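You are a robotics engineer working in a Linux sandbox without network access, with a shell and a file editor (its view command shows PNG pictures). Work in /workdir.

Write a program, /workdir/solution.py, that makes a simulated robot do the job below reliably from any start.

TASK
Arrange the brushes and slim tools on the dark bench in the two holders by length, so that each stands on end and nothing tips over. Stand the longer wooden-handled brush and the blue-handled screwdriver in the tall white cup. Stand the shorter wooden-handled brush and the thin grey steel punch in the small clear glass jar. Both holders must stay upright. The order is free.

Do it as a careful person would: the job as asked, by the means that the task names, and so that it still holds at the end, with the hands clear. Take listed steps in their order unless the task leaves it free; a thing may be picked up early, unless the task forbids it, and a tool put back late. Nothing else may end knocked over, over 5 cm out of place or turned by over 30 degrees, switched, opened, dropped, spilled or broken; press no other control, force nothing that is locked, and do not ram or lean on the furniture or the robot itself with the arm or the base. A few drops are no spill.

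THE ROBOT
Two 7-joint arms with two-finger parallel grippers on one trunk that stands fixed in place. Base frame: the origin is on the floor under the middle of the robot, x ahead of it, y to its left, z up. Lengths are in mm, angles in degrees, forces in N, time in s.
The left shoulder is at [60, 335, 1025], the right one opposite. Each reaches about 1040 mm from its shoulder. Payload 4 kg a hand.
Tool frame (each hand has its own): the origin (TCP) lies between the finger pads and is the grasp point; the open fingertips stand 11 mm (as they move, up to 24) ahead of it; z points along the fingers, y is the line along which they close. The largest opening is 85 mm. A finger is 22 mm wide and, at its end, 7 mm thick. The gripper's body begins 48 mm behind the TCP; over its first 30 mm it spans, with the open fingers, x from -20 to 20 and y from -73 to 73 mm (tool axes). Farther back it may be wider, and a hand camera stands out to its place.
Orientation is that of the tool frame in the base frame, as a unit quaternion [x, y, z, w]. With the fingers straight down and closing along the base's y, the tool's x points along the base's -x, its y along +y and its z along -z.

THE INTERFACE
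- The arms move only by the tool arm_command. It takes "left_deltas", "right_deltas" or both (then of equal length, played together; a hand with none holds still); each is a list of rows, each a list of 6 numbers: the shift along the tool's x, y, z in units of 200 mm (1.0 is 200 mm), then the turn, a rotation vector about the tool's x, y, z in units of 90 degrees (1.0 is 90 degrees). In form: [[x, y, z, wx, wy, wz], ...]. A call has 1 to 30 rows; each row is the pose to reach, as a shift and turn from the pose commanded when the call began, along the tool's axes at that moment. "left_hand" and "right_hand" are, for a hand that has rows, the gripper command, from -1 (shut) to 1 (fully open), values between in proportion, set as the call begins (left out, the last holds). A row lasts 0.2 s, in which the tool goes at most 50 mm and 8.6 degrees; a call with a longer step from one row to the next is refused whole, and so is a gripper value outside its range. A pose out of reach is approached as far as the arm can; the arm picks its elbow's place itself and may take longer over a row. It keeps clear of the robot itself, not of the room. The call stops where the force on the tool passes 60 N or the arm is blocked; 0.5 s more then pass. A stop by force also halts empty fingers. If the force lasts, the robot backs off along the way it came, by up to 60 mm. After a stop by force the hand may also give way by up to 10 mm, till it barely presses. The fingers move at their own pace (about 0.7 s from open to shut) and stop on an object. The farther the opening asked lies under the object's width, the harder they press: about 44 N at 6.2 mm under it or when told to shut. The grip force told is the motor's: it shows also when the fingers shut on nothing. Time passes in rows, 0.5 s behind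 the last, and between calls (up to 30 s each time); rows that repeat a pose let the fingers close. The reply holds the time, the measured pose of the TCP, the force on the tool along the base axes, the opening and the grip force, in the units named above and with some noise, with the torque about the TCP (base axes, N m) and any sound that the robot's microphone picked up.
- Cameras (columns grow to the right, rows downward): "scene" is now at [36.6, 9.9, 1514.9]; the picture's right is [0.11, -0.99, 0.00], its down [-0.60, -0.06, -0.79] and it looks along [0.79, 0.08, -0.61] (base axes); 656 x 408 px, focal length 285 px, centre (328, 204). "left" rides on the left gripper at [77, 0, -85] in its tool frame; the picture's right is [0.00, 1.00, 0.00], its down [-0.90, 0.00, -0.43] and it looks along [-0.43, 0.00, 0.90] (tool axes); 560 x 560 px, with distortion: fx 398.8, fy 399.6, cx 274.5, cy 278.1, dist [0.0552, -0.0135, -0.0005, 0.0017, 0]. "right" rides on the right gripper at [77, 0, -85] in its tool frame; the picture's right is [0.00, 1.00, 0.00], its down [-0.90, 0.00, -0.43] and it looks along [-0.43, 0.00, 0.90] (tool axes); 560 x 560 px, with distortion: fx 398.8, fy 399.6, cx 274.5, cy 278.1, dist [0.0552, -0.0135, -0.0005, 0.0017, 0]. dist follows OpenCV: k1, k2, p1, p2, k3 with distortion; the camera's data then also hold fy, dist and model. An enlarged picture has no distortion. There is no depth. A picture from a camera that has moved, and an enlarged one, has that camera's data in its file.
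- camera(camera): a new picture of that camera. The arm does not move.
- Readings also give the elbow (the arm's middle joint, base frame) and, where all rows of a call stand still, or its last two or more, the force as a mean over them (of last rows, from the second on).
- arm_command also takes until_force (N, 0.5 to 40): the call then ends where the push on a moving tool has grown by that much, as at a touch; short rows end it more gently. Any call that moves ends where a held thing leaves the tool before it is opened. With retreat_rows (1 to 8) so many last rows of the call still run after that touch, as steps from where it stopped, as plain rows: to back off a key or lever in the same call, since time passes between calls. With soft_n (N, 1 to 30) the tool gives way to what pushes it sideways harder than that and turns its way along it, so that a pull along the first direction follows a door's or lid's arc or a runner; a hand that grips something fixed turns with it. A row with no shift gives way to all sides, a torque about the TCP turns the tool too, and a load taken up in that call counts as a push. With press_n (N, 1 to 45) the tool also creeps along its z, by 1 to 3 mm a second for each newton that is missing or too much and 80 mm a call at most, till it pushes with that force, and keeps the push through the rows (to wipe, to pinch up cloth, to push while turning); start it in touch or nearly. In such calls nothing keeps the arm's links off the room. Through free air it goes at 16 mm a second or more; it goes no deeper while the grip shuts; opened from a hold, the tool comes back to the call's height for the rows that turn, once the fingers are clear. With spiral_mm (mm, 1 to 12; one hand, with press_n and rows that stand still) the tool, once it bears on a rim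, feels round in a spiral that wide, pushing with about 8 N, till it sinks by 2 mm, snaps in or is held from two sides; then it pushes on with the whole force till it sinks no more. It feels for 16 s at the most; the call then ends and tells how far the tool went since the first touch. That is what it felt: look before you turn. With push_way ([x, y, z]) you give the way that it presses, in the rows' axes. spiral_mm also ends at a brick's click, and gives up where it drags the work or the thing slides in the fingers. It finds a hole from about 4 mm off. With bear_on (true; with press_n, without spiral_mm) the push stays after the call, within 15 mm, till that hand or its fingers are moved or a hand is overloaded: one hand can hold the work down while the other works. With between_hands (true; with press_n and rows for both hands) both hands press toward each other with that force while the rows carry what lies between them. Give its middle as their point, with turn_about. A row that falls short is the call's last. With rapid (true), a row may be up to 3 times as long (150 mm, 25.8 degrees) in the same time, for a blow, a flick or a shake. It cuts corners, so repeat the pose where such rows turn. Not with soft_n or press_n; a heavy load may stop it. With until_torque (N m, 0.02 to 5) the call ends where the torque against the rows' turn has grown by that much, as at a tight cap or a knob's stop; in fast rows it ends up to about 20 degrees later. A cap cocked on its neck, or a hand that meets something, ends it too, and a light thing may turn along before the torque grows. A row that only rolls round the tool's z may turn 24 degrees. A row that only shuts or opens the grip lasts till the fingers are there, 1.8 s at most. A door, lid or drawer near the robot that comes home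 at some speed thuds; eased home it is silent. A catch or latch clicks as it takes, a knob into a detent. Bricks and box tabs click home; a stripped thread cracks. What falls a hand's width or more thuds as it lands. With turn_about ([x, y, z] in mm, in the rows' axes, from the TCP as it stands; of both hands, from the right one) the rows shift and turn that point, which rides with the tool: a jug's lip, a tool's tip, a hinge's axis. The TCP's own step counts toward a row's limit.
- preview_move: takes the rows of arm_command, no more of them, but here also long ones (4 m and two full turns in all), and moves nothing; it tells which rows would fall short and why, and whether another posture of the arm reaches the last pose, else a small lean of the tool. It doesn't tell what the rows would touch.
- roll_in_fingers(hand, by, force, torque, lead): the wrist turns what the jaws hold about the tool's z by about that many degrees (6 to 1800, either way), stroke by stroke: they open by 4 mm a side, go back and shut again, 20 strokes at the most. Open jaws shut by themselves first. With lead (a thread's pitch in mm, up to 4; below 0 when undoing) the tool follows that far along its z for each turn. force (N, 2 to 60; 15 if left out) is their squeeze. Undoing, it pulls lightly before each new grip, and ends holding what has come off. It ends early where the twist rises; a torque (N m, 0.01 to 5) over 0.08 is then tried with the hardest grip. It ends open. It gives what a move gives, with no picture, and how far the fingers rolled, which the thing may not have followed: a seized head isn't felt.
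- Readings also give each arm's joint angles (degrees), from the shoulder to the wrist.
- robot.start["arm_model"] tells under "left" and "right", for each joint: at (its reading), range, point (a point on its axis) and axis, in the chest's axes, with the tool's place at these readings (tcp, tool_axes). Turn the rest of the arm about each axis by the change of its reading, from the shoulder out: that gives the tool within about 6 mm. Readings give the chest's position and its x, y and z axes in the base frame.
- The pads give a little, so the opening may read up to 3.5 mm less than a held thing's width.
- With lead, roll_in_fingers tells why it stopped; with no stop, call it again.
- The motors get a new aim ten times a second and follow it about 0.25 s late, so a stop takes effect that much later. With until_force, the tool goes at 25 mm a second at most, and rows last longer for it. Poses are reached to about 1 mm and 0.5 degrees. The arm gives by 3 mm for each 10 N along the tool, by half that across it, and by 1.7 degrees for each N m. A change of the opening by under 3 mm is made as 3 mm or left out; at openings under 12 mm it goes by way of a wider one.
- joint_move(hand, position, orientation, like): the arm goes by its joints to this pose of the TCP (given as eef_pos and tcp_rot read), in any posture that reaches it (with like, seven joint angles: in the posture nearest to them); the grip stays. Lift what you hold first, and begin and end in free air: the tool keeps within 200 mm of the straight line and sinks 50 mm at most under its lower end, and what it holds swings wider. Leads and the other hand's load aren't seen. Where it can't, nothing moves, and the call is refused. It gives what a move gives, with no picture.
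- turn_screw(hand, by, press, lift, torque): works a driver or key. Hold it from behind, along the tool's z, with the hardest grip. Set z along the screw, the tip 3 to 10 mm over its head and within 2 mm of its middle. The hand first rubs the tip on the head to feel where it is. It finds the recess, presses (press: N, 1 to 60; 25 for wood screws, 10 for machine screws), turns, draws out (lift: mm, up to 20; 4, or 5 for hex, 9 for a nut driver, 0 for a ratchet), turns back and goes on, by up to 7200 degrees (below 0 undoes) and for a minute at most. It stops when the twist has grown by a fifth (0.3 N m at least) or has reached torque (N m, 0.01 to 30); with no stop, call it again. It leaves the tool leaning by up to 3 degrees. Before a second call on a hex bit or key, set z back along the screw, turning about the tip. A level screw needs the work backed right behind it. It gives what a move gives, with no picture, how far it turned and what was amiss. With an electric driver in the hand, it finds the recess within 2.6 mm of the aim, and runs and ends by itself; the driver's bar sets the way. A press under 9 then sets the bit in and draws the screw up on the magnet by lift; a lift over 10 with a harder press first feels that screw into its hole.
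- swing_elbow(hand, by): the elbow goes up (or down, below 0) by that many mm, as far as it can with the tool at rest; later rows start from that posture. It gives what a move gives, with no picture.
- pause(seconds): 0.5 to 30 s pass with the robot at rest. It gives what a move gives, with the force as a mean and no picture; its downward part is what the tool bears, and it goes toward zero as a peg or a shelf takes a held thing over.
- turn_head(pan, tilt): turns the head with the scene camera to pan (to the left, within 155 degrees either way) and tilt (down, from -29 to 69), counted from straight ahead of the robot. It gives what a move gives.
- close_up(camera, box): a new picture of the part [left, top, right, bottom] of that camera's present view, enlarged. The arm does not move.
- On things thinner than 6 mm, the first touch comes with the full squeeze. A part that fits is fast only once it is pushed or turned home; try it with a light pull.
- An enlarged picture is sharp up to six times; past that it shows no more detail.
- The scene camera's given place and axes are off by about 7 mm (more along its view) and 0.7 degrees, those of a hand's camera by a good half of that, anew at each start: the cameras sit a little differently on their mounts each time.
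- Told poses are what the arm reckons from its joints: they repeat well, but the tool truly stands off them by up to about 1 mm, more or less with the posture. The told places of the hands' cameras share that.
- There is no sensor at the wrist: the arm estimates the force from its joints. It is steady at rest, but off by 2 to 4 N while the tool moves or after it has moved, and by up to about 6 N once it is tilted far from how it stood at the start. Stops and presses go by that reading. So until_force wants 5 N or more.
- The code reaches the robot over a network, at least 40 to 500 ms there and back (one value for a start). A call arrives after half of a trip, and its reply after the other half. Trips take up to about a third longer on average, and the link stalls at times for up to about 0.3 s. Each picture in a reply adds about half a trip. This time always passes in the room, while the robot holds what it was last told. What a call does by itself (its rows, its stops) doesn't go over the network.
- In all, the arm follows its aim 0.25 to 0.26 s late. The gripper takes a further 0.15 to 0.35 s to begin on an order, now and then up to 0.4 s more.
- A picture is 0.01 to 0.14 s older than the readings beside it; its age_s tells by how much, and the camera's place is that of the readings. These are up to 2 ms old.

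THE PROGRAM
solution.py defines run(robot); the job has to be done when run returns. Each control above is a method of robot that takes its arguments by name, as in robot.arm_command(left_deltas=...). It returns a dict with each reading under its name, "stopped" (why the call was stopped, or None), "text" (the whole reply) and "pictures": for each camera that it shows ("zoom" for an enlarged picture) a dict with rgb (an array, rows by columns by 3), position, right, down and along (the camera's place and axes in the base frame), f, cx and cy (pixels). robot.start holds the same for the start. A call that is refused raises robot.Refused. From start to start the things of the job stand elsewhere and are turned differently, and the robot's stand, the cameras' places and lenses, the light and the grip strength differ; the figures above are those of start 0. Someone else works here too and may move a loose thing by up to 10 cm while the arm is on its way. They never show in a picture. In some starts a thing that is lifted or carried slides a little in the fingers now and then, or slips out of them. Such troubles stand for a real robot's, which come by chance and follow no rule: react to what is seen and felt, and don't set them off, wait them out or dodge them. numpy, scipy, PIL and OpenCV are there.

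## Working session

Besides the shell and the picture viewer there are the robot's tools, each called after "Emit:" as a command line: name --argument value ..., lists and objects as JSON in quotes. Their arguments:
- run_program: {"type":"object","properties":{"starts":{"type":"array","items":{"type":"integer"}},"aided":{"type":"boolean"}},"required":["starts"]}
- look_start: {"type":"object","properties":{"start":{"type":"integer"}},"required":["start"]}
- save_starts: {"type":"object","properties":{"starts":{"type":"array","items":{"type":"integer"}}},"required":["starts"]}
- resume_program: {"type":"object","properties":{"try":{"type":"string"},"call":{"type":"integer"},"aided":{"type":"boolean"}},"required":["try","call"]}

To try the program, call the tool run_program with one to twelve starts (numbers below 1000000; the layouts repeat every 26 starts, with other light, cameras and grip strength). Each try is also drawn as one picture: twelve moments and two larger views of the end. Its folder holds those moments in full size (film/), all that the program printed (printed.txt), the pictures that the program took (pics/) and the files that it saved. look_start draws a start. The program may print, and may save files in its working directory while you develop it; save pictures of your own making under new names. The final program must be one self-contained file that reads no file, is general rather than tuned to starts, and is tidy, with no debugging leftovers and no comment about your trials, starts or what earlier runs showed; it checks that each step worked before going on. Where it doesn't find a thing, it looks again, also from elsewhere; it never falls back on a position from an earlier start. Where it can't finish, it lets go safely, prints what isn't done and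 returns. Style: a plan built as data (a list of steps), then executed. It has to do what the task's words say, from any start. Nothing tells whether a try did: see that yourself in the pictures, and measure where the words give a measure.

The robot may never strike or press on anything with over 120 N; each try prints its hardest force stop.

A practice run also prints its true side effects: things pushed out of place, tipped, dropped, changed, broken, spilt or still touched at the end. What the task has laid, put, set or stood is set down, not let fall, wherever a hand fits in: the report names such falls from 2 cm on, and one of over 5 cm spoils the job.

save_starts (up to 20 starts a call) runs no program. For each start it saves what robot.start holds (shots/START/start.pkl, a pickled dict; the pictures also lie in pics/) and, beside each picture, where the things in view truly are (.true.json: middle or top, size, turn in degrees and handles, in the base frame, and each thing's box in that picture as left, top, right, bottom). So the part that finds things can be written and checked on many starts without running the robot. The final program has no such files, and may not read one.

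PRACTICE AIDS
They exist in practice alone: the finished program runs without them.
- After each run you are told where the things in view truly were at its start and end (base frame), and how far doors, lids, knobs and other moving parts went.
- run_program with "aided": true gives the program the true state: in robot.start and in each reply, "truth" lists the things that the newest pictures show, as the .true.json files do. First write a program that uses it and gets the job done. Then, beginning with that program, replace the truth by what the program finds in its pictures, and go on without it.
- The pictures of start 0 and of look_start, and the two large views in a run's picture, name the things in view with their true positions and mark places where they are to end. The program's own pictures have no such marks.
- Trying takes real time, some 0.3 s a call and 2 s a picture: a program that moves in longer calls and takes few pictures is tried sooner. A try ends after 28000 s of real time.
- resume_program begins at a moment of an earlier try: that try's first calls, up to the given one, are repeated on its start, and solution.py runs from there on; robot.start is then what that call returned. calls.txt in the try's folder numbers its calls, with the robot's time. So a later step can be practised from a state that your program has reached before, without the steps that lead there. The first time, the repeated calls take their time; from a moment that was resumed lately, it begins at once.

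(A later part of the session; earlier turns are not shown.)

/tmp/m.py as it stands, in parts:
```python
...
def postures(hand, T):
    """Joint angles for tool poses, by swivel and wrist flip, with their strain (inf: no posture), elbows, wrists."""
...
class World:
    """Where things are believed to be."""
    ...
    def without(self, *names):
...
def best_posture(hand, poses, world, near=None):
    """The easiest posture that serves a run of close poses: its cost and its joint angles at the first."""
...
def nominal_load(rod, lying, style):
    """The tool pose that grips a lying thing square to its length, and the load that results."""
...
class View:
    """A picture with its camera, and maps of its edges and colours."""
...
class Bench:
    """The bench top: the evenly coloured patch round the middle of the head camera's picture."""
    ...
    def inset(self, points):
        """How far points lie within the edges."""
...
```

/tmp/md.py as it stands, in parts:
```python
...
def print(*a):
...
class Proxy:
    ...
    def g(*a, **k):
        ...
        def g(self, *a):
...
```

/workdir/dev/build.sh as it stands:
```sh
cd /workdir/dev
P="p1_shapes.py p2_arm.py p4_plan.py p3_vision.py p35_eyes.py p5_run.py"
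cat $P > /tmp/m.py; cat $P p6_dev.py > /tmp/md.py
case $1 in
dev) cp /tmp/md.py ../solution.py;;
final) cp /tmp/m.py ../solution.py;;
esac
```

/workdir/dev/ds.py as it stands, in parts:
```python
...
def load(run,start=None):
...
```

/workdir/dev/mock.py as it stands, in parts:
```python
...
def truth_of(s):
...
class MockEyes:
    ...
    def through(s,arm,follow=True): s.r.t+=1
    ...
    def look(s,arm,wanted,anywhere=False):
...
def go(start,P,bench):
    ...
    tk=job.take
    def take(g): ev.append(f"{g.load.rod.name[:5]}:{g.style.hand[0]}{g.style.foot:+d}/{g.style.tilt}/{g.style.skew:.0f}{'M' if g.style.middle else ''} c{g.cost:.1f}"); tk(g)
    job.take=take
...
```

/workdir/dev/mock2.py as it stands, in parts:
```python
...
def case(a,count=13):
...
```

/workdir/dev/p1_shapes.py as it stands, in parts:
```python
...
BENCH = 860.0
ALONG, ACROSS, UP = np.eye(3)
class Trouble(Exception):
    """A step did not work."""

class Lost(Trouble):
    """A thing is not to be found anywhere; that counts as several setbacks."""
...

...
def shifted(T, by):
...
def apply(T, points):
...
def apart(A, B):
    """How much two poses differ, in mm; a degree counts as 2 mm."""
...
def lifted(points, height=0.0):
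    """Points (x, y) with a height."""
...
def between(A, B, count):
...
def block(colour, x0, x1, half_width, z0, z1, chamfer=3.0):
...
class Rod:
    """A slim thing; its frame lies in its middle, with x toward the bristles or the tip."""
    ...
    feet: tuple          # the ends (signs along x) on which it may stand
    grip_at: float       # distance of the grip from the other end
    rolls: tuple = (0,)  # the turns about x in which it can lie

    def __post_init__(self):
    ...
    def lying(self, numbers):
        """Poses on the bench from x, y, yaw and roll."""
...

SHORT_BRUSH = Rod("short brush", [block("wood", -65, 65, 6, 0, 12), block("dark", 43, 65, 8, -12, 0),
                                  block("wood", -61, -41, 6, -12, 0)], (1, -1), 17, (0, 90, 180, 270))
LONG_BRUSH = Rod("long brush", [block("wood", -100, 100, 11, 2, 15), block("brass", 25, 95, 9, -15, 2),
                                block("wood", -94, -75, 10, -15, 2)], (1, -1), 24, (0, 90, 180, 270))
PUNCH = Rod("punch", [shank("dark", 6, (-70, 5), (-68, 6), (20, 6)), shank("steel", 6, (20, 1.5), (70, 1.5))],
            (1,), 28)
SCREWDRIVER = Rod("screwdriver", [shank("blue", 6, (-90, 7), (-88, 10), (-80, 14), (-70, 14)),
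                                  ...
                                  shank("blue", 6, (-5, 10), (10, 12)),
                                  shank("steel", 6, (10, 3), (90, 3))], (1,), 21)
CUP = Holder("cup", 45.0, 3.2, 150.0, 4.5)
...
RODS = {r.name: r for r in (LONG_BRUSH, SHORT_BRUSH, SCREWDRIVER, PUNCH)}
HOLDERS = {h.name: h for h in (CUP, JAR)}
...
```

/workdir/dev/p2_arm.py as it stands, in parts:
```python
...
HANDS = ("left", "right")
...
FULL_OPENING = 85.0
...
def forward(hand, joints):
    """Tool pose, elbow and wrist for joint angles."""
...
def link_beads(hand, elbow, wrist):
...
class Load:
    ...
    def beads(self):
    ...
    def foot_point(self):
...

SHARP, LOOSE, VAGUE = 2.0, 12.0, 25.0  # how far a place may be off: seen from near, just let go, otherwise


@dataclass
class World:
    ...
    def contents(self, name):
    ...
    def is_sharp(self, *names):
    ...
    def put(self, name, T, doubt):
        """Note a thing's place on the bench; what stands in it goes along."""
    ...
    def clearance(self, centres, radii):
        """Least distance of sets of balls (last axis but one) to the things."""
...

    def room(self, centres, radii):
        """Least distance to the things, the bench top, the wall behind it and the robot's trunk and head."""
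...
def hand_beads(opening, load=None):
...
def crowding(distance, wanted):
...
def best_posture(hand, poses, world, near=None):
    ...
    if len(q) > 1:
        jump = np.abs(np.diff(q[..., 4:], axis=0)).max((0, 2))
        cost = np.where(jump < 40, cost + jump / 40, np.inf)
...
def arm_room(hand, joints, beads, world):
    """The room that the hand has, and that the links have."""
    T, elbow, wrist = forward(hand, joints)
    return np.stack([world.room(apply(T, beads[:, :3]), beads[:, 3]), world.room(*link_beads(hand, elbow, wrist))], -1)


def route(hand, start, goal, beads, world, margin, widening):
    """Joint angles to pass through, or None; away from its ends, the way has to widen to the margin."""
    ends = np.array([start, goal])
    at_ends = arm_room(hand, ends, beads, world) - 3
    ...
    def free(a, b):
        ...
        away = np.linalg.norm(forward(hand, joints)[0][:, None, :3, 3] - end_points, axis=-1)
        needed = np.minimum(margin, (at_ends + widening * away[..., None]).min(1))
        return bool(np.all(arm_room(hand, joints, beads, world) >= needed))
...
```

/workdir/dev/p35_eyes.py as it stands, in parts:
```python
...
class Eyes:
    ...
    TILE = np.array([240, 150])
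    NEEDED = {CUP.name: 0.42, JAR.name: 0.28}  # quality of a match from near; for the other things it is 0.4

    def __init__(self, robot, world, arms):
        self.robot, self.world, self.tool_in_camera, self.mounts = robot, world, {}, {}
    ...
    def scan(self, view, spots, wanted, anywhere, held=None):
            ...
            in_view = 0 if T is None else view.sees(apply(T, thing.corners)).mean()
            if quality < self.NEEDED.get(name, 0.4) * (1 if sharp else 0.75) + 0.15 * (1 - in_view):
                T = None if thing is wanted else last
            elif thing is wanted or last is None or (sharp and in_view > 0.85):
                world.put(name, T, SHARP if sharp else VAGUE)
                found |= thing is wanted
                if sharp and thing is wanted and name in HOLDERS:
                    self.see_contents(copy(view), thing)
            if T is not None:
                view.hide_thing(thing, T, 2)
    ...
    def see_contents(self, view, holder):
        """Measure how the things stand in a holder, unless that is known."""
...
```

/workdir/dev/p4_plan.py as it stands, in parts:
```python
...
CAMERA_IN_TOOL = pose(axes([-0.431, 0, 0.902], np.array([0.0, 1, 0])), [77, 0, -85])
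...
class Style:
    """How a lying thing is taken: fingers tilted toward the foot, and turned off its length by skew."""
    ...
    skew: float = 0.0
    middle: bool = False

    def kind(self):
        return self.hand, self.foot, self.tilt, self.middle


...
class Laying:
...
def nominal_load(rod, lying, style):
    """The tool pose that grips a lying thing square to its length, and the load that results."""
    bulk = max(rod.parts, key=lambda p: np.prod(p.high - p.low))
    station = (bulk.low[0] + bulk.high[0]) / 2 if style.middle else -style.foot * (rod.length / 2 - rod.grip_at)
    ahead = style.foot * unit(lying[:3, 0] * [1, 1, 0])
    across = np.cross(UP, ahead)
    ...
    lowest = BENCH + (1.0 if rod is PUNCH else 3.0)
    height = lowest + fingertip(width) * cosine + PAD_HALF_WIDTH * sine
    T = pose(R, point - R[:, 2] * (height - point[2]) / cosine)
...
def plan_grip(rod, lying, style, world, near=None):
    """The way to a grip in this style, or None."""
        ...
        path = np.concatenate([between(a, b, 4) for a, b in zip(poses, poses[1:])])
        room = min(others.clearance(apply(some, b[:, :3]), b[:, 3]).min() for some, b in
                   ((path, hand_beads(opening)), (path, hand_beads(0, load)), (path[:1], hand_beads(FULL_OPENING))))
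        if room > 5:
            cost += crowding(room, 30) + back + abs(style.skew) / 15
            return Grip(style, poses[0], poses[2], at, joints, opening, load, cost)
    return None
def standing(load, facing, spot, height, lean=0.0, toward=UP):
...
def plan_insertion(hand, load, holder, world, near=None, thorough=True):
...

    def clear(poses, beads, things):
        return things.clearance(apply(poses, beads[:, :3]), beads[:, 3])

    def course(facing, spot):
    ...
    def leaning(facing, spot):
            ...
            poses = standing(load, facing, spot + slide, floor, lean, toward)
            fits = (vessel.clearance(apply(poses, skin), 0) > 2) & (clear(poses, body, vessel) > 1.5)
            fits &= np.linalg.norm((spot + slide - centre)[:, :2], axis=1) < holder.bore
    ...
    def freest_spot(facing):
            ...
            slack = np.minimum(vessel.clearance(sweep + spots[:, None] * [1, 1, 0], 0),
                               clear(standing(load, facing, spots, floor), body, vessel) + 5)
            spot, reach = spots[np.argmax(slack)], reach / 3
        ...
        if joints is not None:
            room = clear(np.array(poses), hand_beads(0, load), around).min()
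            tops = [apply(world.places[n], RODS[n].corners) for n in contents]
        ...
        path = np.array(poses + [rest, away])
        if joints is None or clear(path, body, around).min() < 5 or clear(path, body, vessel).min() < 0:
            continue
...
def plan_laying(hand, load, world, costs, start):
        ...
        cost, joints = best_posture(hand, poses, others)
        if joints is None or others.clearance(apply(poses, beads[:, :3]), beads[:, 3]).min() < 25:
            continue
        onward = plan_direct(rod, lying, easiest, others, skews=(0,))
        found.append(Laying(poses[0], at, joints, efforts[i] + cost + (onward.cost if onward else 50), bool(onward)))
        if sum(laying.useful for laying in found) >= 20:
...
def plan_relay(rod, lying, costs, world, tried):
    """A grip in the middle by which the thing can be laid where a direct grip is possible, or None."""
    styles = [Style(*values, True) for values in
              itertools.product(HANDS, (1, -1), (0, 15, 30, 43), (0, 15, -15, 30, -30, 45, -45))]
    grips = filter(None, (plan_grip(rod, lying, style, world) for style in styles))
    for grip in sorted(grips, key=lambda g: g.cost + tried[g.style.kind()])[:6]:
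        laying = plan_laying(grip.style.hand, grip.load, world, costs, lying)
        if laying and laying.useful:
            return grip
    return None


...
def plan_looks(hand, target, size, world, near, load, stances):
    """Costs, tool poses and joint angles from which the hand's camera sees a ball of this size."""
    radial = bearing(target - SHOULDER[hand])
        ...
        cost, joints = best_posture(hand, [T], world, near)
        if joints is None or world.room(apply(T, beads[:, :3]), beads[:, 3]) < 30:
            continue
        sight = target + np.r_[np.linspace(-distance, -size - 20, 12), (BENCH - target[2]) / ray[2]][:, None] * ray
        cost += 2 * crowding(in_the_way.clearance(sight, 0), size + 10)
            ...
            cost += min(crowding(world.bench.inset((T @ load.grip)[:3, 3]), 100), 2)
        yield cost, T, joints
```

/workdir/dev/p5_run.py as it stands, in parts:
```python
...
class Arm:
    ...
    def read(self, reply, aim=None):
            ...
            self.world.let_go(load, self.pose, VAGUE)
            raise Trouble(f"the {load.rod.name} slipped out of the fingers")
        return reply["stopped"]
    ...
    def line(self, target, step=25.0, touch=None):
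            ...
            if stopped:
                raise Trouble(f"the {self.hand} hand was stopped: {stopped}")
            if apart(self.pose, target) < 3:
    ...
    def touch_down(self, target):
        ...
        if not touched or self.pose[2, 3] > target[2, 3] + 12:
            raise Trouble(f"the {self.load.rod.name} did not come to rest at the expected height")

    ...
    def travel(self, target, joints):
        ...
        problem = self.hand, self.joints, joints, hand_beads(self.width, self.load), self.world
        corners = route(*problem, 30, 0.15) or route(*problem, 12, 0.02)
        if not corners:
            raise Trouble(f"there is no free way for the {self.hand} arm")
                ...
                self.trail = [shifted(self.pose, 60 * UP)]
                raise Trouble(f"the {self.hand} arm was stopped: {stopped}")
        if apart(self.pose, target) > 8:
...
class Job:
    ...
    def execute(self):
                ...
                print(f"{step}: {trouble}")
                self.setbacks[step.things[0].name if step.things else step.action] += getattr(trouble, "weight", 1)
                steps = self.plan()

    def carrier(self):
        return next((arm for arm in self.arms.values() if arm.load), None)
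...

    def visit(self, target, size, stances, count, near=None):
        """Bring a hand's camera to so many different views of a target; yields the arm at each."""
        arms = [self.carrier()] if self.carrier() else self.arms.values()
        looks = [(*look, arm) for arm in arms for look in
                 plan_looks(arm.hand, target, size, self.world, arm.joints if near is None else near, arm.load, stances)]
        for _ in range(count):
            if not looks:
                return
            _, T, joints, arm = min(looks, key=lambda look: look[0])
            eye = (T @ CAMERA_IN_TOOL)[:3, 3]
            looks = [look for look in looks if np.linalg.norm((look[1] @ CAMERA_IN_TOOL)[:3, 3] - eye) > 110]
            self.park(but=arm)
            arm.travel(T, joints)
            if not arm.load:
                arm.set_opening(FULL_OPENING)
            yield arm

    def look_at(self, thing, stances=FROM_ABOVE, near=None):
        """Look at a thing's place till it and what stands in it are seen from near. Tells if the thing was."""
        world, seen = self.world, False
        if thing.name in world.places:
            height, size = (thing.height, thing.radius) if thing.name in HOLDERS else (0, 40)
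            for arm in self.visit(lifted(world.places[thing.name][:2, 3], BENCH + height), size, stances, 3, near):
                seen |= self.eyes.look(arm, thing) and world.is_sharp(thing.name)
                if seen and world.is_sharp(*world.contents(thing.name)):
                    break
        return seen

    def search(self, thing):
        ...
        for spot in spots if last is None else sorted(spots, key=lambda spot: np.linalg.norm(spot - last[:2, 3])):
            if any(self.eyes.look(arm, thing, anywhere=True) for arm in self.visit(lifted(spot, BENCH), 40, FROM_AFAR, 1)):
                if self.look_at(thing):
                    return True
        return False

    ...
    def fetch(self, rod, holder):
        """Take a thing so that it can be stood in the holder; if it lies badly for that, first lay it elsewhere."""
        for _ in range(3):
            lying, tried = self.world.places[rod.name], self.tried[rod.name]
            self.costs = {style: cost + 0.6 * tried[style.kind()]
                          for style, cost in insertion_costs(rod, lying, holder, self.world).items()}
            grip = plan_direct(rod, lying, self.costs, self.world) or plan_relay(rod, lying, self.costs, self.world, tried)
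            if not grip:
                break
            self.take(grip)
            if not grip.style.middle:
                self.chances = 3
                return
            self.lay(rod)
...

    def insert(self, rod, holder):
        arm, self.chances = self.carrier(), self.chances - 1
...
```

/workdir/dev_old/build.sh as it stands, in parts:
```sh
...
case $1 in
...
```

```bash
cd /workdir/dev; mkdir -p ../dev_old/v17; cp p*.py ../dev_old/v17/; python - <<'EOF'
def edit(path,*pairs):
    s=open(path).read()
    for a,b in pairs:
        assert s.count(a)==1,(path,a,s.count(a)); s=s.replace(a,b)
    open(path,'w').write(s)
edit('p1_shapes.py',
('''class Lost(Trouble):''','''class Upset(Trouble):
    """Something was touched or has fallen, so that the holders may have shifted."""


class Lost(Trouble):'''),
('''    grip_at: float       # distance of the grip from the other end
''','''    grip_at: float       # distance of the grip from the other end
    holds: tuple         # the places along x at which it may be gripped to be laid elsewhere, the best first
'''),
('''block("wood", -61, -41, 6, -12, 0)], (1, -1), 17, (0, 90, 180, 270))''','''block("wood", -61, -41, 6, -12, 0)], (1, -1), 17, (0, -51, 52), ANY_SIDE)'''),
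('''(1, -1), 24, (0, 90, 180, 270))''','''(1, -1), 24, (0, -85, 76), ANY_SIDE)'''),
('''SHORT_BRUSH = Rod(''','''ANY_SIDE = (0, 90, 180, 270)
SHORT_BRUSH = Rod('''),
('''            (1,), 28)''','''            (1,), 28, (-25, -55, 5))'''),
('''(90, 3))], (1,), 21)''','''(90, 3))], (1,), 21, (-55, -72, -30))'''))
edit('p2_arm.py',
('''seen from near, just let go, otherwise
''','''seen from near, just let go, otherwise
BERTH = 100.0  # a holder is passed at this distance or above its top, since someone else may have moved it
'''),
('''    def room(self, centres, radii):''','''    def berth(self, centres, radii):
        """Least distance to the space round the holders that is better kept clear of."""
        least = np.full(centres.shape[:-1], 1000.0)
        for name in self.places.keys() & HOLDERS.keys():
            h = HOLDERS[name]
            top = BENCH + max([h.height] + [h.floor + RODS[rod].length for rod in self.contents(name)])
            across = np.linalg.norm(centres[..., :2] - self.places[name][:2, 3], axis=-1) - h.radius - BERTH
            least = np.minimum(least, np.maximum(across, centres[..., 2] - top))
        return (least - radii).min(-1)

    def room(self, centres, radii):'''),
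('''    """The room that the hand has, and that the links have."""
    T, elbow, wrist = forward(hand, joints)
    return np.stack([world.room(apply(T, beads[:, :3]), beads[:, 3]), world.room(*link_beads(hand, elbow, wrist))], -1)


def route(hand, start, goal, beads, world, margin, widening):
    """Joint angles to pass through, or None; away from its ends, the way has to widen to the margin."""
''','''    """The room that the hand has, the room that the links have, and the hand's berth."""
    T, elbow, wrist = forward(hand, joints)
    balls = apply(T, beads[:, :3]), beads[:, 3]
    return np.stack([world.room(*balls), world.room(*link_beads(hand, elbow, wrist)), world.berth(*balls)], -1)


# Margins for the three kinds of room, and how fast they have to grow away from the ends of a way; the widest first.
WIDTHS = (((30, 30, 10), (0.15, 0.15, 0.6)), ((30, 30, 0), (0.15, 0.15, 0.1)),
          ((30, 30, -np.inf), 0.15), ((12, 12, -np.inf), 0.02))


def route(hand, start, goal, beads, world, margin, widening):
    """Joint angles to pass through, or None; away from its ends, the way has to widen to the margin."""
'''))
edit('p4_plan.py',
('''    middle: bool = False

    def kind(self):
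        return self.hand, self.foot, self.tilt, self.middle
''','''    hold: float = None  # for a thing that is only to be laid elsewhere: where along x it is gripped

    def kind(self):
        return self.hand, self.foot, self.tilt, self.hold
'''),
('''    bulk = max(rod.parts, key=lambda p: np.prod(p.high - p.low))
    station = (bulk.low[0] + bulk.high[0]) / 2 if style.middle else -style.foot * (rod.length / 2 - rod.grip_at)
''','''    station = -style.foot * (rod.length / 2 - rod.grip_at) if style.hold is None else style.hold
'''),
('PAD_HALF_WIDTH * sine','PAD_HALF_WIDTH * abs(sine)'),
('''        room = min(others.clearance(apply(some, b[:, :3]), b[:, 3]).min() for some, b in
                   ((path, hand_beads(opening)), (path, hand_beads(0, load)), (path[:1], hand_beads(FULL_OPENING))))
        if room > 5:
            cost += crowding(room, 30) + back + abs(style.skew) / 15
''','''        room = min(others.clear_of(path, hand_beads(opening)), others.clear_of(path, hand_beads(load.width)),
                   others.clear_of(path[:1], hand_beads(FULL_OPENING)))
        if room > 3 and others.clear_of(path, load.beads()) > min(others.clear_of(lying, rod.beads) - 2, 5):
            cost += crowding(room, 30) + crowding(room, BERTH) / 4 + back + abs(style.skew) / 15
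'''),
('''        if joints is None or others.clearance(apply(poses, beads[:, :3]), beads[:, 3]).min() < 25:
            continue
        onward = plan_direct(rod, lying, easiest, others, skews=(0,))
''','''        if joints is None or (room := others.clear_of(poses, beads)) < 25:
            continue
        cost += crowding(room, BERTH)
        onward = plan_direct(rod, lying, easiest, others, skews=(0,))
'''),
('''    """A grip in the middle by which the thing can be laid where a direct grip is possible, or None."""
    styles = [Style(*values, True) for values in
              itertools.product(HANDS, (1, -1), (0, 15, 30, 43), (0, 15, -15, 30, -30, 45, -45))]
    grips = filter(None, (plan_grip(rod, lying, style, world) for style in styles))
    for grip in sorted(grips, key=lambda g: g.cost + tried[g.style.kind()])[:6]:
        laying = plan_laying(grip.style.hand, grip.load, world, costs, lying)
        if laying and laying.useful:
            return grip
    return None
''','''    """A grip by which the thing can be laid where a direct grip is possible, or None."""
    def drawback(grip):
        style = grip.style
        return grip.cost + ((style.tilt - 20) / 35) ** 2 + (style.hold != rod.holds[0]) + 2 * tried[style.kind()]

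    styles = itertools.product(HANDS, (1, -1), range(-30, 61, 15), range(-45, 46, 15), rod.holds)
    grips = filter(None, (plan_grip(rod, lying, Style(*values), world) for values in styles))
    for grip in sorted(grips, key=drawback)[:8]:
        laying = plan_laying(grip.style.hand, grip.load, world, costs, lying)
        if laying and laying.useful:
            return grip
    return None
'''),
('''        if joints is None or world.room(apply(T, beads[:, :3]), beads[:, 3]) < 30:
            continue
''','''        balls = apply(T, beads[:, :3]), beads[:, 3]
        if joints is None or world.room(*balls) < 30:
            continue
        cost += np.clip((10 - world.berth(*balls)) / 10, 0, 3)
'''),
('''room = clear(np.array(poses), hand_beads(0, load), around).min()''','''room = around.clear_of(np.array(poses), hand_beads(0, load))'''),
('''clear(path, body, around).min() < 5 or clear(path, body, vessel).min() < 0''','''around.clear_of(path, body) < 5 or vessel.clear_of(path, body) < 0'''),
('''    def clear(poses, beads, things):
        return things.clearance(apply(poses, beads[:, :3]), beads[:, 3])
''','''    def hand_room(poses):
        return vessel.clearance(apply(poses, body[:, :3]), body[:, 3])
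'''),
('(clear(poses, body, vessel) > 1.5)','(hand_room(poses) > 1.5)'),
('clear(standing(load, facing, spots, floor), body, vessel) + 5','hand_room(standing(load, facing, spots, floor)) + 5'))
edit('p2_arm.py',
('''    def berth(self, centres, radii):''','''    def clear_of(self, poses, beads):
        """Least distance to the things of balls that ride along these poses."""
        return self.clearance(apply(poses, beads[:, :3]), beads[:, 3]).min()

    def berth(self, centres, radii):'''),
('(at_ends + widening * away[..., None])','(at_ends + np.multiply(widening, away[..., None]))'))
edit('p35_eyes.py',
('''            if quality < self.NEEDED.get(name, 0.4) * (1 if sharp else 0.75) + 0.15 * (1 - in_view):
                T = None if thing is wanted else last
            elif thing is wanted or last is None or (sharp and in_view > 0.85):
                world.put(name, T, SHARP if sharp else VAGUE)
                found |= thing is wanted
                if sharp and thing is wanted and name in HOLDERS:
                    self.see_contents(copy(view), thing)
''','''            sure = quality > self.NEEDED.get(name, 0.4) * (1 if sharp else 0.75) + 0.15 * (1 - in_view)
            if sure and (thing is wanted or last is None or (sharp and in_view > 0.85)):
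                world.put(name, T, SHARP if sharp else VAGUE)
                found |= thing is wanted
                if sharp and thing is wanted and name in HOLDERS:
                    self.see_contents(copy(view), thing)
            elif name in HOLDERS and sharp and quality > self.GLIMPSE and (last is None or apart(T, last) > VAGUE):
                world.put(name, T, VAGUE)
            elif not sure:
                T = None if thing is wanted else last
'''),
('''for the other things it is 0.4
''','''for the other things it is 0.4
    GLIMPSE = 0.28                             # quality from which a holder is taken to have gone elsewhere
'''))
edit('p5_run.py',
('raise Trouble(f"the {load.rod.name} slipped out','raise Upset(f"the {load.rod.name} slipped out'),
('raise Trouble(f"the {self.hand} hand was stopped','raise Upset(f"the {self.hand} hand was stopped'),
('raise Trouble(f"the {self.hand} arm was stopped','raise Upset(f"the {self.hand} arm was stopped'),
('raise Trouble(f"the {self.load.rod.name} did not come to rest','raise Upset(f"the {self.load.rod.name} did not come to rest'),
('''        corners = route(*problem, 30, 0.15) or route(*problem, 12, 0.02)
''','''        corners = next(filter(None, (route(*problem, *width) for width in WIDTHS)), None)
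'''),
('''getattr(trouble, "weight", 1)
''','''getattr(trouble, "weight", 1)
                if isinstance(trouble, Upset):
                    self.world.doubt.update({name: LOOSE for name in HOLDERS if self.world.is_sharp(name)})
'''),
('''    def visit(self, target, size, stances, count, near=None):
        """Bring a hand's camera to so many different views of a target; yields the arm at each."""
        arms = [self.carrier()] if self.carrier() else self.arms.values()
        looks = [(*look, arm) for arm in arms for look in
                 plan_looks(arm.hand, target, size, self.world, arm.joints if near is None else near, arm.load, stances)]
        for _ in range(count):
            if not looks:
                return
            _, T, joints, arm = min(looks, key=lambda look: look[0])
            eye = (T @ CAMERA_IN_TOOL)[:3, 3]
            looks = [look for look in looks if np.linalg.norm((look[1] @ CAMERA_IN_TOOL)[:3, 3] - eye) > 110]
            self.park(but=arm)
            arm.travel(T, joints)
            if not arm.load:
                arm.set_opening(FULL_OPENING)
            yield arm

    def look_at(self, thing, stances=FROM_ABOVE, near=None):
        """Look at a thing's place till it and what stands in it are seen from near. Tells if the thing was."""
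        world, seen = self.world, False
        if thing.name in world.places:
            height, size = (thing.height, thing.radius) if thing.name in HOLDERS else (0, 40)
            for arm in self.visit(lifted(world.places[thing.name][:2, 3], BENCH + height), size, stances, 3, near):
                seen |= self.eyes.look(arm, thing) and world.is_sharp(thing.name)
                if seen and world.is_sharp(*world.contents(thing.name)):
                    break
        return seen
''','''    def visit(self, target, size, stances, used, near=None):
        """Bring a hand's camera to a view of a target that is not among those used. Gives the arm, if any can."""
        arms = [self.carrier()] if self.carrier() else self.arms.values()
        looks = [(cost, T, joints, arm, ray) for arm in arms for cost, T, joints, ray in
                 plan_looks(arm.hand, target, size, self.world, arm.joints if near is None else near, arm.load, stances)
                 if all(np.linalg.norm(ray - other) > 110 for other in used)]
        if not looks:
            return None
        _, T, joints, arm, ray = min(looks, key=lambda look: look[0])
        used.append(ray)
        self.park(but=arm)
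        arm.travel(T, joints)
        if not arm.load:
            arm.set_opening(FULL_OPENING)
        return arm

    def look_at(self, thing, stances=FROM_ABOVE, near=None):
        """Look at a thing's place till it and what stands in it are seen from near. Tells if the thing was."""
        world, seen, used = self.world, False, []
        height, size = (thing.height, thing.radius) if thing.name in HOLDERS else (0, 40)
        for _ in range(3 if thing.name in world.places else 0):
            arm = self.visit(lifted(world.places[thing.name][:2, 3], BENCH + height), size, stances, used, near)
            seen |= bool(arm) and self.eyes.look(arm, thing) and world.is_sharp(thing.name)
            if not arm or (seen and world.is_sharp(*world.contents(thing.name))):
                break
        return seen
'''),
('''            if any(self.eyes.look(arm, thing, anywhere=True) for arm in self.visit(lifted(spot, BENCH), 40, FROM_AFAR, 1)):
                if self.look_at(thing):
                    return True
''','''            arm = self.visit(lifted(spot, BENCH), 40, FROM_AFAR, [])
            if arm and self.eyes.look(arm, thing, anywhere=True) and self.look_at(thing):
                return True
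'''),
('if not grip.style.middle:','if grip.style.hold is None:'),
('''        for _ in range(3):
            way, foot = self.way_in(arm, holder), arm.load.foot_point()
            arm.travel(way.approach, way.joints)
            view = self.eyes.through(arm)
            if np.linalg.norm(arm.load.foot_point() - foot) < 3:
                break
        else:
            raise Trouble(f"the {rod.name} does not keep still in the fingers")
        self.check_holder(view, holder)
        arm.line(way.hover, 15)
        arm.line(between''','''        way = self.hover(arm, holder)
        arm.line(between'''),
('''    def insert(self, rod, holder):''','''    def hover(self, arm, holder):
        """Bring the load's foot over its spot in the holder; if it slides in the fingers meanwhile, aim anew."""
        for _ in range(4):
            way, foot = self.way_in(arm, holder), arm.load.foot_point()
            arm.travel(way.approach, way.joints)
            self.check_holder(self.eyes.through(arm), holder)
            if np.linalg.norm(arm.load.foot_point() - foot) < 3:
                arm.line(way.hover, 15)
                self.eyes.through(arm)
                if np.linalg.norm(arm.load.foot_point() - foot) < 4:
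                    return way
                arm.line(way.approach, 15)
        raise Trouble(f"the {arm.load.rod.name} does not keep still in the fingers")

    def insert(self, rod, holder):'''))
edit('p4_plan.py',
('''"""Costs, tool poses and joint angles from which''','''"""Costs, tool poses, joint angles and lines of sight with which'''),
('yield cost, T, joints','yield cost, T, joints, distance * ray'))
s=open('mock.py').read().replace("{'M' if g.style.middle else ''}","{'' if g.style.hold is None else 'M%d'%g.style.hold}"); open('mock.py','w').write(s)
EOF
sh build.sh none
export OMP_NUM_THREADS=1; (python mock.py 0 1 2 3 4 5 6 > /tmp/a.txt 2>&1 &  python mock.py 7 8 9 10 11 12 > /tmp/b.txt 2>&1; wait); cat /tmp/a.txt /tmp/b.txt
```

```text
--- 0
Done: all four stand in their holders.
    short:l+1/27/0 c1.2 s12 | punch:l+1/35/0 c4.3 s6 | long :r-1/35/0 c0.6 s25 | screw:l+1/35/0 c0.4 s10 sim 511s cpu 7s
--- 1
Done: all four stand in their holders.
    short:l+1/35/0 c0.3 s12 | punch:l+1/35/0 c0.7 s6 | long :r+1/35/0 c0.3 s25 | screw:r+1/18/0 c1.3 s9 sim 537s cpu 8s
--- 2
Done: all four stand in their holders.
    short:l+1/35/0 c0.5 s12 | punch:l+1/35/0 c0.7 s6 | long :r+1/18/0 c1.4 s25 | screw:l+1/10/-12 c5.5 s8 sim 563s cpu 9s
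--- 3
Done: all four stand in their holders.
    short:l+1/35/0 c1.0 s12 | punch:l+1/35/0 c1.9 s6 | long :r+1/35/0 c0.9 s25 | screw:l+1/18/0 c1.7 s8 sim 542s cpu 8s
--- 4
Done: all four stand in their holders.
    short:r+1/35/0 c0.5 s12 | punch:l-1/30/-15M-25 c1.9 | punch:l+1/35/0 c0.9 s6 | long :l-1/35/0 c0.6 s25 | screw:l+1/35/0 c0.4 s9 sim 569s cpu 13s
--- 5
   MOCK unreachable left [ 478.  197. 1007.] [-65.  68. -16.   0. -92.  71.  87.]
   MOCK unreachable left [ 478.  197. 1007.] [-65.  68. -16.   0. -92.  71.  87.]
insert 'punch' 'jar': the left hand fell short of its aim
   MOCK unreachable left [ 478.  197. 1007.] [-65.  68. -16.   0. -92.  71.  87.]
   MOCK unreachable left [ 478.  197. 1007.] [-65.  68. -16.   0. -92.  71.  87.]
insert 'punch' 'jar': the left hand fell short of its aim
   MOCK unreachable left [ 478.  197. 1007.] [-65.  68. -16.   0. -92.  71.  87.]
   MOCK unreachable left [ 478.  197. 1007.] [-65.  68. -16.   0. -92.  71.  87.]
insert 'punch' 'jar': the left hand fell short of its aim
Done: all four stand in their holders.
    short:r+1/27/0 c0.9 s12 | punch:l+1/35/0 c1.7 | long :r+1/35/0 c0.7 s25 | screw:r+1/35/0 c0.4 s9 | punch:l+1/43/0 c1.3 s6 sim 746s cpu 14s
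--- 6
Done: all four stand in their holders.
    short:l-1/35/0 c0.5 s13 | punch:l+1/35/0 c0.7 s6 | long :r-1/27/0 c1.0 s25 | screw:r+1/27/0 c1.3 s9 sim 543s cpu 7s
--- 7
Done: all four stand in their holders.
    short:l-1/27/0 c1.1 s13 | punch:l+1/35/0 c0.6 s7 | long :l-1/35/0 c0.7 s25 | screw:l+1/18/0 c1.4 s9 sim 478s cpu 8s
--- 8
Done: all four stand in their holders.
    short:r-1/18/0 c3.0 s13 | punch:l-1/30/0M-25 c1.1 | punch:r+1/35/0 c0.6 s7 | long :r-1/35/0 c0.3 s25 | screw:r+1/35/0 c0.7 s9 sim 578s cpu 15s
--- 9
Done: all four stand in their holders.
    short:l-1/35/0 c0.6 s13 | punch:r+1/35/0 c0.5 s6 | long :r+1/27/0 c0.9 s25 | screw:r+1/27/0 c2.1 s8 sim 550s cpu 8s
--- 10
Done: all four stand in their holders.
    short:l+1/35/0 c0.7 s12 | punch:l+1/27/0 c2.6 s6 | long :r+1/27/0 c1.3 s25 | screw:l+1/10/0 c3.1 s8 sim 571s cpu 7s
--- 11
Done: all four stand in their holders.
    short:l+1/35/0 c0.4 s12 | punch:l-1/45/0M-25 c1.0 | punch:l+1/35/0 c0.5 s6 | long :r-1/35/0 c0.4 s25 | screw:l+1/27/0 c1.0 s9 sim 588s cpu 11s
--- 12
Done: all four stand in their holders.
    short:l-1/35/0 c0.6 s13 | punch:l+1/10/0 c4.0 s6 | long :r+1/35/0 c0.7 s25 | screw:l+1/10/0 c2.2 s8 sim 550s cpu 10s
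```

```bash
cd /workdir/dev; cat > /tmp/t4.py <<'EOF'
import sys; sys.path.insert(0,'/workdir/dev')
from mock import *
s=5; start=pickle.load(open(f'/workdir/shots/{s}/start.pkl','rb')); bench=Bench(View(start['pictures']['scene']))
P=truth_of(s); print({n:T[:2,3].round() for n,T in P.items()})
pts=bench.CORNER+bench.CELL*np.moveaxis(np.indices(bench.CELLS),0,-1); bench.bare=np.minimum(bench.inset(pts),World(P).clearance(lifted(pts,BENCH+10)[...,None,:],0))
f=m.plan_insertion
def g(hand,load,holder,world,near=None,thorough=True):
    w=f(hand,load,holder,world,near,thorough)
    if thorough and load.rod is PUNCH and not hasattr(g,'n'):
        g.n=1; print(w.cost,w.joints.round())
        for T in (w.approach,w.hover,w.deep,w.rest,w.away):
            q,st,e,wr=postures(hand,T); i=np.argmin(np.abs(q-w.joints).sum(-1)); print(T[:3,3].round(),q[i].round(),st[i].round(2),World().room(*link_beads(hand,e,wr))[i].round())
        for T in between(w.rest,shifted(w.rest,-16*UP),5):
            q,st,e,wr=postures(hand,T); print(T[:3,3].round(),q[i].round(),st[i].round(2),World().room(*link_beads(hand,e,wr))[i].round())
    return w
m.plan_insertion=g
go(start,P,bench)
EOF
OMP_NUM_THREADS=1 python /tmp/t4.py 2>&1 | head -20; grep -A22 "== insert punch" ../runs/012_start5/trace.txt | cut -c1-150
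```

```text
{'short brush': array([477.,  87.]), 'jar': array([503., 183.]), 'punch': array([506., 346.]), 'long brush': array([ 680., -354.]), 'cup': array([695.,  -9.]), 'screwdriver': array([ 449., -186.])}
1.298370966306103 [ 73.  -7.  89. 124. -60.  53. -72.]
[ 451.  233. 1092.] [ 73.  -7.  89. 124. -60.  53. -72.] 0.18 175.0
[ 478.  197. 1092.] [ 56.   8.  77. 122. -73.  64. -66.] 0.13 121.0
[ 478.  197. 1000.] [ 39.  28.  71. 132. -88.  79. -42.] 0.78 122.0
[470. 194. 991.] [ 39.  28.  71. 137. -93.  79. -32.] 1.12 122.0
[ 433.  240. 1039.] [ 82. -23.  89. 135. -61.  30. -60.] 0.98 219.0
[470. 194. 991.] [-67.  28. -71. 137. -97.  19. -26.] 1.58 234.0
[470. 194. 987.] [-66.  28. -69. 137. -99.  19. -23.] 1.6 235.0
[470. 194. 983.] [ -65.   29.  -68.  138. -101.   19.  -20.] 1.61 234.0
[470. 194. 979.] [ -64.   29.  -67.  138. -103.   20.  -17.] 1.62 230.0
[470. 194. 975.] [ -63.   30.  -66.  138. -106.   20.  -15.] 1.62 226.0
   MOCK unreachable left [ 478.  197. 1007.] [-65.  68. -16.   0. -92.  71.  87.]
   MOCK unreachable left [ 478.  197. 1007.] [-65.  68. -16.   0. -92.  71.  87.]
insert 'punch' 'jar': the left hand fell short of its aim
   MOCK unreachable left [ 478.  197. 1007.] [-65.  68. -16.   0. -92.  71.  87.]
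   MOCK unreachable left [ 478.  197. 1007.] [-65.  68. -16.   0. -92.  71.  87.]
insert 'punch' 'jar': the left hand fell short of its aim
   MOCK unreachable left [ 478.  197. 1007.] [-65.  68. -16.   0. -92.  71.  87.]
   MOCK unreachable left [ 478.  197. 1007.] [-65.  68. -16.   0. -92.  71.  87.]
== insert punch jar
      insertion (np.float64(1.23), np.float64(6.0)) 0.1s
73 t190.2 joint l [467.0, 341.7, 1031.2] q[23, 3, 46, 116, -36, 52, 28] dq3 w12.0 F[-0.4, -2.8, -3.7] 
74 t194.7 joint l [494.2, 295.7, 1053.6] q[14, 4, 25, 108, -27, 52, -41] dq1 w12.0 F[0.2, -3.2, -2.6] 
75 t199.1 joint l [520.6, 243.5, 1088.8] q[7, 5, 7, 100, -19, 52, -107] dq7 w12.0 F[1.0, -1.4, -1.5] 
76 --- camera {'camera': 'left'}
      held punch q0.70 [528.3, 259.3, 1030.6] yaw98 el-56 up0.5 ERR[1.3, 0.3, -0.4] dyaw1.1 tilt60 foot moved [0.1, -0.1, -0.1] 0.3s
      cup q0.17 [701.3, -17.1, 860.0] ERR[6.3, -8.1] 0.6s
      jar q0.30 [504.1, 183.0, 860.0] ERR[1.1, -0.0] 0.5s
      insertion (np.float64(0.94), np.float64(6.0)) 0.1s
77 t205.1 joint l [467.8, 242.2, 1092.2] q[-25, 12, 1, 111, -59, 76, -58] dq1 w12.0 F[0.7, -2.9, -2.7] 
78 --- camera {'camera': 'left'}
      held punch q0.67 [476.4, 220.4, 1035.0] yaw-82 el-89 up-0.0 ERR[1.4, -0.6, -0.0] dyaw-14.2 tilt91 foot moved [-0.1, 0.3, 0.8] 0.3s
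      may_be_there True
79 t208.0 arm_c l [483.4, 200.0, 1091.5] q[-20, 12, -2, 111, -61, 70, -62] rows5 w12.0 F[0.4, -2.4, -0.4] 
80 t211.6 arm_c l [483.2, 199.6, 1045.5] q[-20, 16, -2, 116, -64, 66, -53] rows13 w12.0 F[0.2, -4.4, -2.2] 
81 --- camera {'camera': 'left'}
      may_be_there True
82 t215.6 arm_c l [483.1, 199.6, 999.5] q[-20, 21, -2, 120, -68, 62, -44] rows13 w12.0 F[0.4, -2.9, -1.5] 
83 t217.3 arm_c l [476.2, 198.0, 996.4] q[-21, 20, -3, 124, -72, 59, -36] rows4 w12.0 F[0.7, -1.8, 0.4] 
84 t220.5 arm_c l [476.6, 197.9, 990.6] q[-21, 20, -3, 125, -73, 59, -34] rows28 w12.0 F[0.5, -0.8, 1.3] ["stopped in row 11 (left hand): the force on
85 t222.3 arm_c l [476.6, 197.9, 990.6] q[-21, 20, -3, 125, -73, 59, -34] rows3 w22.1 F[0.3, -0.7, 0.8] 
86 t225.4 arm_c l [452.3, 250.6, 1038.9] q[-27, 14, 2, 121, -62, 70, -41] rows11 w22.1 F[0.9, -1.3, -1.1] 
```

```bash
cd /workdir/dev; sed -i 's/jump = np.abs(np.diff(q\[..., 4:\], axis=0)).max((0, 2))/jump = np.abs(np.diff(q, axis=0)).max((0, 2))/' p2_arm.py; grep -n "jump =" p2_arm.py; sh build.sh none
export OMP_NUM_THREADS=1; (python mock.py 0 1 2 3 4 5 6 7 8 9 10 11 12 > /tmp/a.txt 2>&1 &  python mock2.py 1 19 105 107 179 > /tmp/b.txt 2>&1; wait); grep -v "^Done" /tmp/a.txt; cut -c1-250 /tmp/b.txt | uniq
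```

```text
225:        jump = np.abs(np.diff(q, axis=0)).max((0, 2))
--- 0
    short:l+1/27/0 c1.3 s12 | punch:l+1/18/0 c4.7 s5 | long :r-1/35/0 c0.8 s25 | screw:l+1/35/0 c0.4 s10 sim 510s cpu 7s
--- 1
    short:l+1/35/0 c0.4 s12 | punch:l+1/35/0 c0.8 s6 | long :r+1/35/0 c0.4 s25 | screw:r+1/18/0 c1.4 s9 sim 544s cpu 9s
--- 2
    short:l+1/35/0 c0.6 s12 | punch:l+1/35/0 c0.7 s6 | long :r+1/18/0 c1.4 s25 | screw:r+1/10/-12 c5.5 s8 sim 555s cpu 13s
--- 3
    short:l+1/35/0 c1.0 s12 | punch:l+1/35/0 c1.9 s6 | long :r+1/27/0 c1.1 s25 | screw:l+1/18/0 c1.7 s8 sim 527s cpu 9s
--- 4
    short:r+1/35/0 c0.5 s12 | punch:l-1/30/-15M-25 c2.0 | punch:l+1/35/0 c0.9 s6 | long :l-1/35/0 c0.7 s25 | screw:l+1/35/0 c0.5 s9 sim 569s cpu 14s
--- 5
    short:r+1/27/0 c1.0 s12 | punch:l+1/35/0 c1.8 s6 | long :r+1/35/0 c0.8 s25 | screw:r+1/35/0 c0.4 s9 sim 546s cpu 11s
--- 6
    short:l-1/35/0 c0.6 s13 | punch:l+1/35/0 c0.8 s6 | long :r-1/27/0 c1.1 s25 | screw:r+1/27/0 c1.4 s9 sim 541s cpu 8s
--- 7
    short:l-1/27/0 c1.1 s13 | punch:l+1/35/0 c0.6 s7 | long :l-1/35/0 c0.7 s25 | screw:l+1/18/0 c1.4 s9 sim 479s cpu 9s
--- 8
    short:r-1/18/0 c3.0 s13 | punch:l-1/30/0M-25 c1.2 | punch:r+1/35/0 c0.6 s7 | long :r-1/35/0 c0.3 s25 | screw:r+1/35/0 c0.7 s9 sim 573s cpu 16s
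--- 9
    short:l-1/35/0 c0.7 s13 | punch:r+1/35/0 c0.6 s6 | long :r+1/27/0 c1.0 s25 | screw:r+1/27/0 c2.2 s8 sim 550s cpu 9s
--- 10
    short:l+1/35/0 c0.8 s12 | punch:l+1/27/0 c2.7 s6 | long :r+1/18/0 c1.3 s25 | screw:l+1/18/0 c2.3 s9 sim 551s cpu 7s
--- 11
    short:l+1/35/0 c0.4 s12 | punch:l-1/45/-15M-25 c1.1 | punch:l+1/35/0 c0.6 s6 | long :r-1/35/0 c0.5 s25 | screw:l+1/27/0 c1.1 s9 sim 588s cpu 12s
--- 12
    short:l-1/35/0 c0.7 s13 | punch:l+1/10/0 c4.1 s6 | long :r+1/35/0 c0.7 s25 | screw:l+1/10/0 c2.1 s8 sim 547s cpu 11s
--- 1 layout 0 punch -> [923. 203.] yaw 10 gap 7
fetch 'punch' 'jar': no grip on the punch serves to stand it in the jar
Not done: the punch was not seen to stand in the jar
    short:l+1/35/0 c1.5 s12 | long :r-1/35/0 c0.8 s25 | screw:l+1/35/0 c0.4 s10 sim 452s cpu 23s
--- 19 layout 9 screwdriver -> [ 862. -106.] yaw -86 gap 19
Done: all four stand in their holders.
    short:l-1/35/0 c0.7 s13 | punch:r+1/35/0 c0.6 s6 | long :r+1/27/0 c1.0 s25 | screw:r-1/45/-45M-72 c3.8 | screw:r+1/27/0 c2.1 s8 sim 611s cpu 11s
--- 105 layout 0 short brush -> [932. 142.] yaw 117 gap 8
fetch 'short brush' 'jar': no grip on the short brush serves to stand it in the jar
Not done: the short brush was not seen to stand in the jar
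    long :r-1/35/0 c0.8 s25 | screw:l+1/35/0 c0.5 s10 | punch:l+1/27/0 c2.5 s19 sim 457s cpu 19s
--- 107 layout 1 long brush -> [ 678. -204.] yaw 177 gap 15
Done: all four stand in their holders.
    short:l+1/35/0 c0.4 s12 | punch:l+1/35/0 c0.8 s6 | long :r-1/15/0M0 c0.6 | long :r-1/35/0 c0.5 s25 | screw:r+1/18/0 c1.4 s9 sim 593s cpu 15s
--- 179 layout 11 punch -> [771. 135.] yaw -96 gap 7
fetch 'punch' 'jar': no grip on the punch serves to stand it in the jar
Not done: the punch was not seen to stand in the jar
    short:l+1/35/0 c0.8 s12 | long :r-1/35/0 c0.5 s25 | screw:l+1/27/0 c1.1 s9 sim 473s cpu 34s
```

```bash
cd /workdir/dev; cat > /tmp/t5.py <<'EOF'
import sys; sys.path.insert(0,'/workdir/dev')
from mock2 import *
class Stop(Exception): pass
def pr(rod,lying,costs,world,tried):
    styles=[Style(*v) for v in itertools.product(HANDS,(1,-1),range(-30,61,15),range(-45,46,15),rod.holds)]
    print({n:(T[:3,3].round().tolist(),world.doubt[n]) for n,T in world.places.items()})
    o=world.without(rod.name); print('own clearance',o.clear_of(lying,rod.beads),'costs',len(costs))
    g=[x for s in styles if (x:=plan_grip(rod,lying,s,world))]; print('grips',len(g),[(x.style.hand[0],x.style.foot,x.style.tilt,x.style.skew,x.style.hold,round(x.cost,1)) for x in sorted(g,key=lambda x:x.cost)[:8]])
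    for drop in [[n] for n in o.places]+[list(o.places)]:
        print('  without',drop,sum(bool(plan_grip(rod,lying,s,world.without(*drop))) for s in styles))
    for x in sorted(g,key=lambda x:x.cost)[:8]:
        l=plan_laying(x.style.hand,x.load,world,costs,lying); print('  laying',l and l.useful)
    raise Stop
m.plan_relay=pr
for a in (1,105,179):
    start,P,bench,note=case(a); print('---',note)
    try: go(start,P,bench)
    except Stop: pass
EOF
OMP_NUM_THREADS=1 python /tmp/t5.py 2>&1
```

```text
--- layout 0 punch -> [923. 203.] yaw 10 gap 7
{'jar': ([962.0, 172.0, 860.0], 2.0), 'punch': ([923.0, 203.0, 865.0], 2.0), 'long brush': ([706.0, -298.0, 875.0], 25.0), 'cup': ([780.0, 150.0, 860.0], 2.0), 'screwdriver': ([552.0, 65.0, 872.0], 2.0), 'short brush': ([966.0, 183.0, 929.0], 2.0)}
own clearance 4.715410739702572 costs 4
grips 0 []
  without ['jar'] 0
  without ['long brush'] 0
  without ['cup'] 30
  without ['screwdriver'] 0
  without ['short brush'] 0
  without ['jar', 'long brush', 'cup', 'screwdriver', 'short brush'] 67
--- layout 0 short brush -> [932. 142.] yaw 117 gap 8
{'short brush': ([932.0, 142.0, 872.0], 2.0), 'jar': ([962.0, 172.0, 860.0], 2.0), 'punch': ([569.0, 246.0, 865.0], 2.0), 'long brush': ([706.0, -298.0, 875.0], 25.0), 'cup': ([780.0, 150.0, 860.0], 2.0), 'screwdriver': ([552.0, 65.0, 872.0], 2.0)}
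own clearance 5.284106650166652 costs 8
grips 0 []
  without ['jar'] 2
  without ['punch'] 0
  without ['long brush'] 0
  without ['cup'] 1
  without ['screwdriver'] 0
  without ['jar', 'punch', 'long brush', 'cup', 'screwdriver'] 22
--- layout 11 punch -> [771. 135.] yaw -96 gap 7
{'jar': ([809.0, 115.0, 860.0], 2.0), 'punch': ([771.0, 135.0, 865.0], 2.0), 'long brush': ([644.0, -429.0, 875.0], 25.0), 'cup': ([806.0, -190.0, 860.0], 2.0), 'screwdriver': ([656.0, -92.0, 872.0], 2.0), 'short brush': ([813.0, 104.0, 929.0], 2.0)}
own clearance 4.261974719207447 costs 10
grips 0 []
  without ['jar'] 42
  without ['long brush'] 0
  without ['cup'] 0
  without ['screwdriver'] 0
  without ['short brush'] 0
  without ['jar', 'long brush', 'cup', 'screwdriver', 'short brush'] 118
```

```bash
cd /workdir/dev; cat > /tmp/t5.py <<'EOF'
import sys; sys.path.insert(0,'/workdir/dev')
from mock2 import *
class Stop(Exception): pass
def pr(rod,lying,costs,world,tried):
    o=world.without(rod.name); print(lying.round(2))
    for foot in (1,-1):
      for tilt in range(-30,61,15):
        st=Style('left',foot,tilt,0,-55); at,point,load=nominal_load(rod,lying,st)
        path=np.array([shifted(at,h*UP) for h in (130,85,40,0)])
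        print(foot,tilt,at[:3,3].round(),'hand %.0f load %.0f'%(o.clear_of(path,hand_beads(30)),o.clear_of(path,load.beads())),[round(best_posture(h,path,o)[0],1) for h in HANDS])
    raise Stop
m.plan_relay=pr
for a in (179,):
    start,P,bench,note=case(a); print('---',note)
    try: go(start,P,bench)
    except Stop: pass
EOF
OMP_NUM_THREADS=1 python /tmp/t5.py 2>&1
```

```text
--- layout 11 punch -> [771. 135.] yaw -96 gap 7
[[-1.000e-01  1.000e+00  0.000e+00  7.708e+02]
 [-1.000e+00 -1.000e-01  0.000e+00  1.346e+02]
 [ 0.000e+00  0.000e+00  1.000e+00  8.652e+02]
 [ 0.000e+00  0.000e+00  0.000e+00  1.000e+00]]
1 -30 [775. 177. 887.] hand -14 load 4 [inf, inf]
1 -15 [776. 183. 887.] hand 5 load 4 [inf, inf]
1 0 [776. 189. 885.] hand 14 load 4 [inf, inf]
1 15 [777. 195. 887.] hand 35 load 4 [inf, inf]
1 30 [777. 202. 887.] hand 38 load 4 [inf, inf]
1 45 [778. 210. 886.] hand 42 load 4 [inf, inf]
1 60 [779. 219. 883.] hand 50 load 4 [inf, inf]
-1 -30 [777. 202. 887.] hand 38 load 4 [inf, inf]
-1 -15 [777. 195. 887.] hand 35 load 4 [inf, inf]
-1 0 [776. 189. 885.] hand 26 load 4 [inf, inf]
-1 15 [776. 183. 887.] hand 5 load 4 [inf, inf]
-1 30 [775. 177. 887.] hand -14 load 4 [inf, inf]
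-1 45 [774. 169. 886.] hand -22 load 4 [inf, inf]
-1 60 [773. 159. 883.] hand -20 load 4 [inf, inf]
```

```bash
cd /workdir/dev; sh build.sh dev
```

```text
(no output)
```

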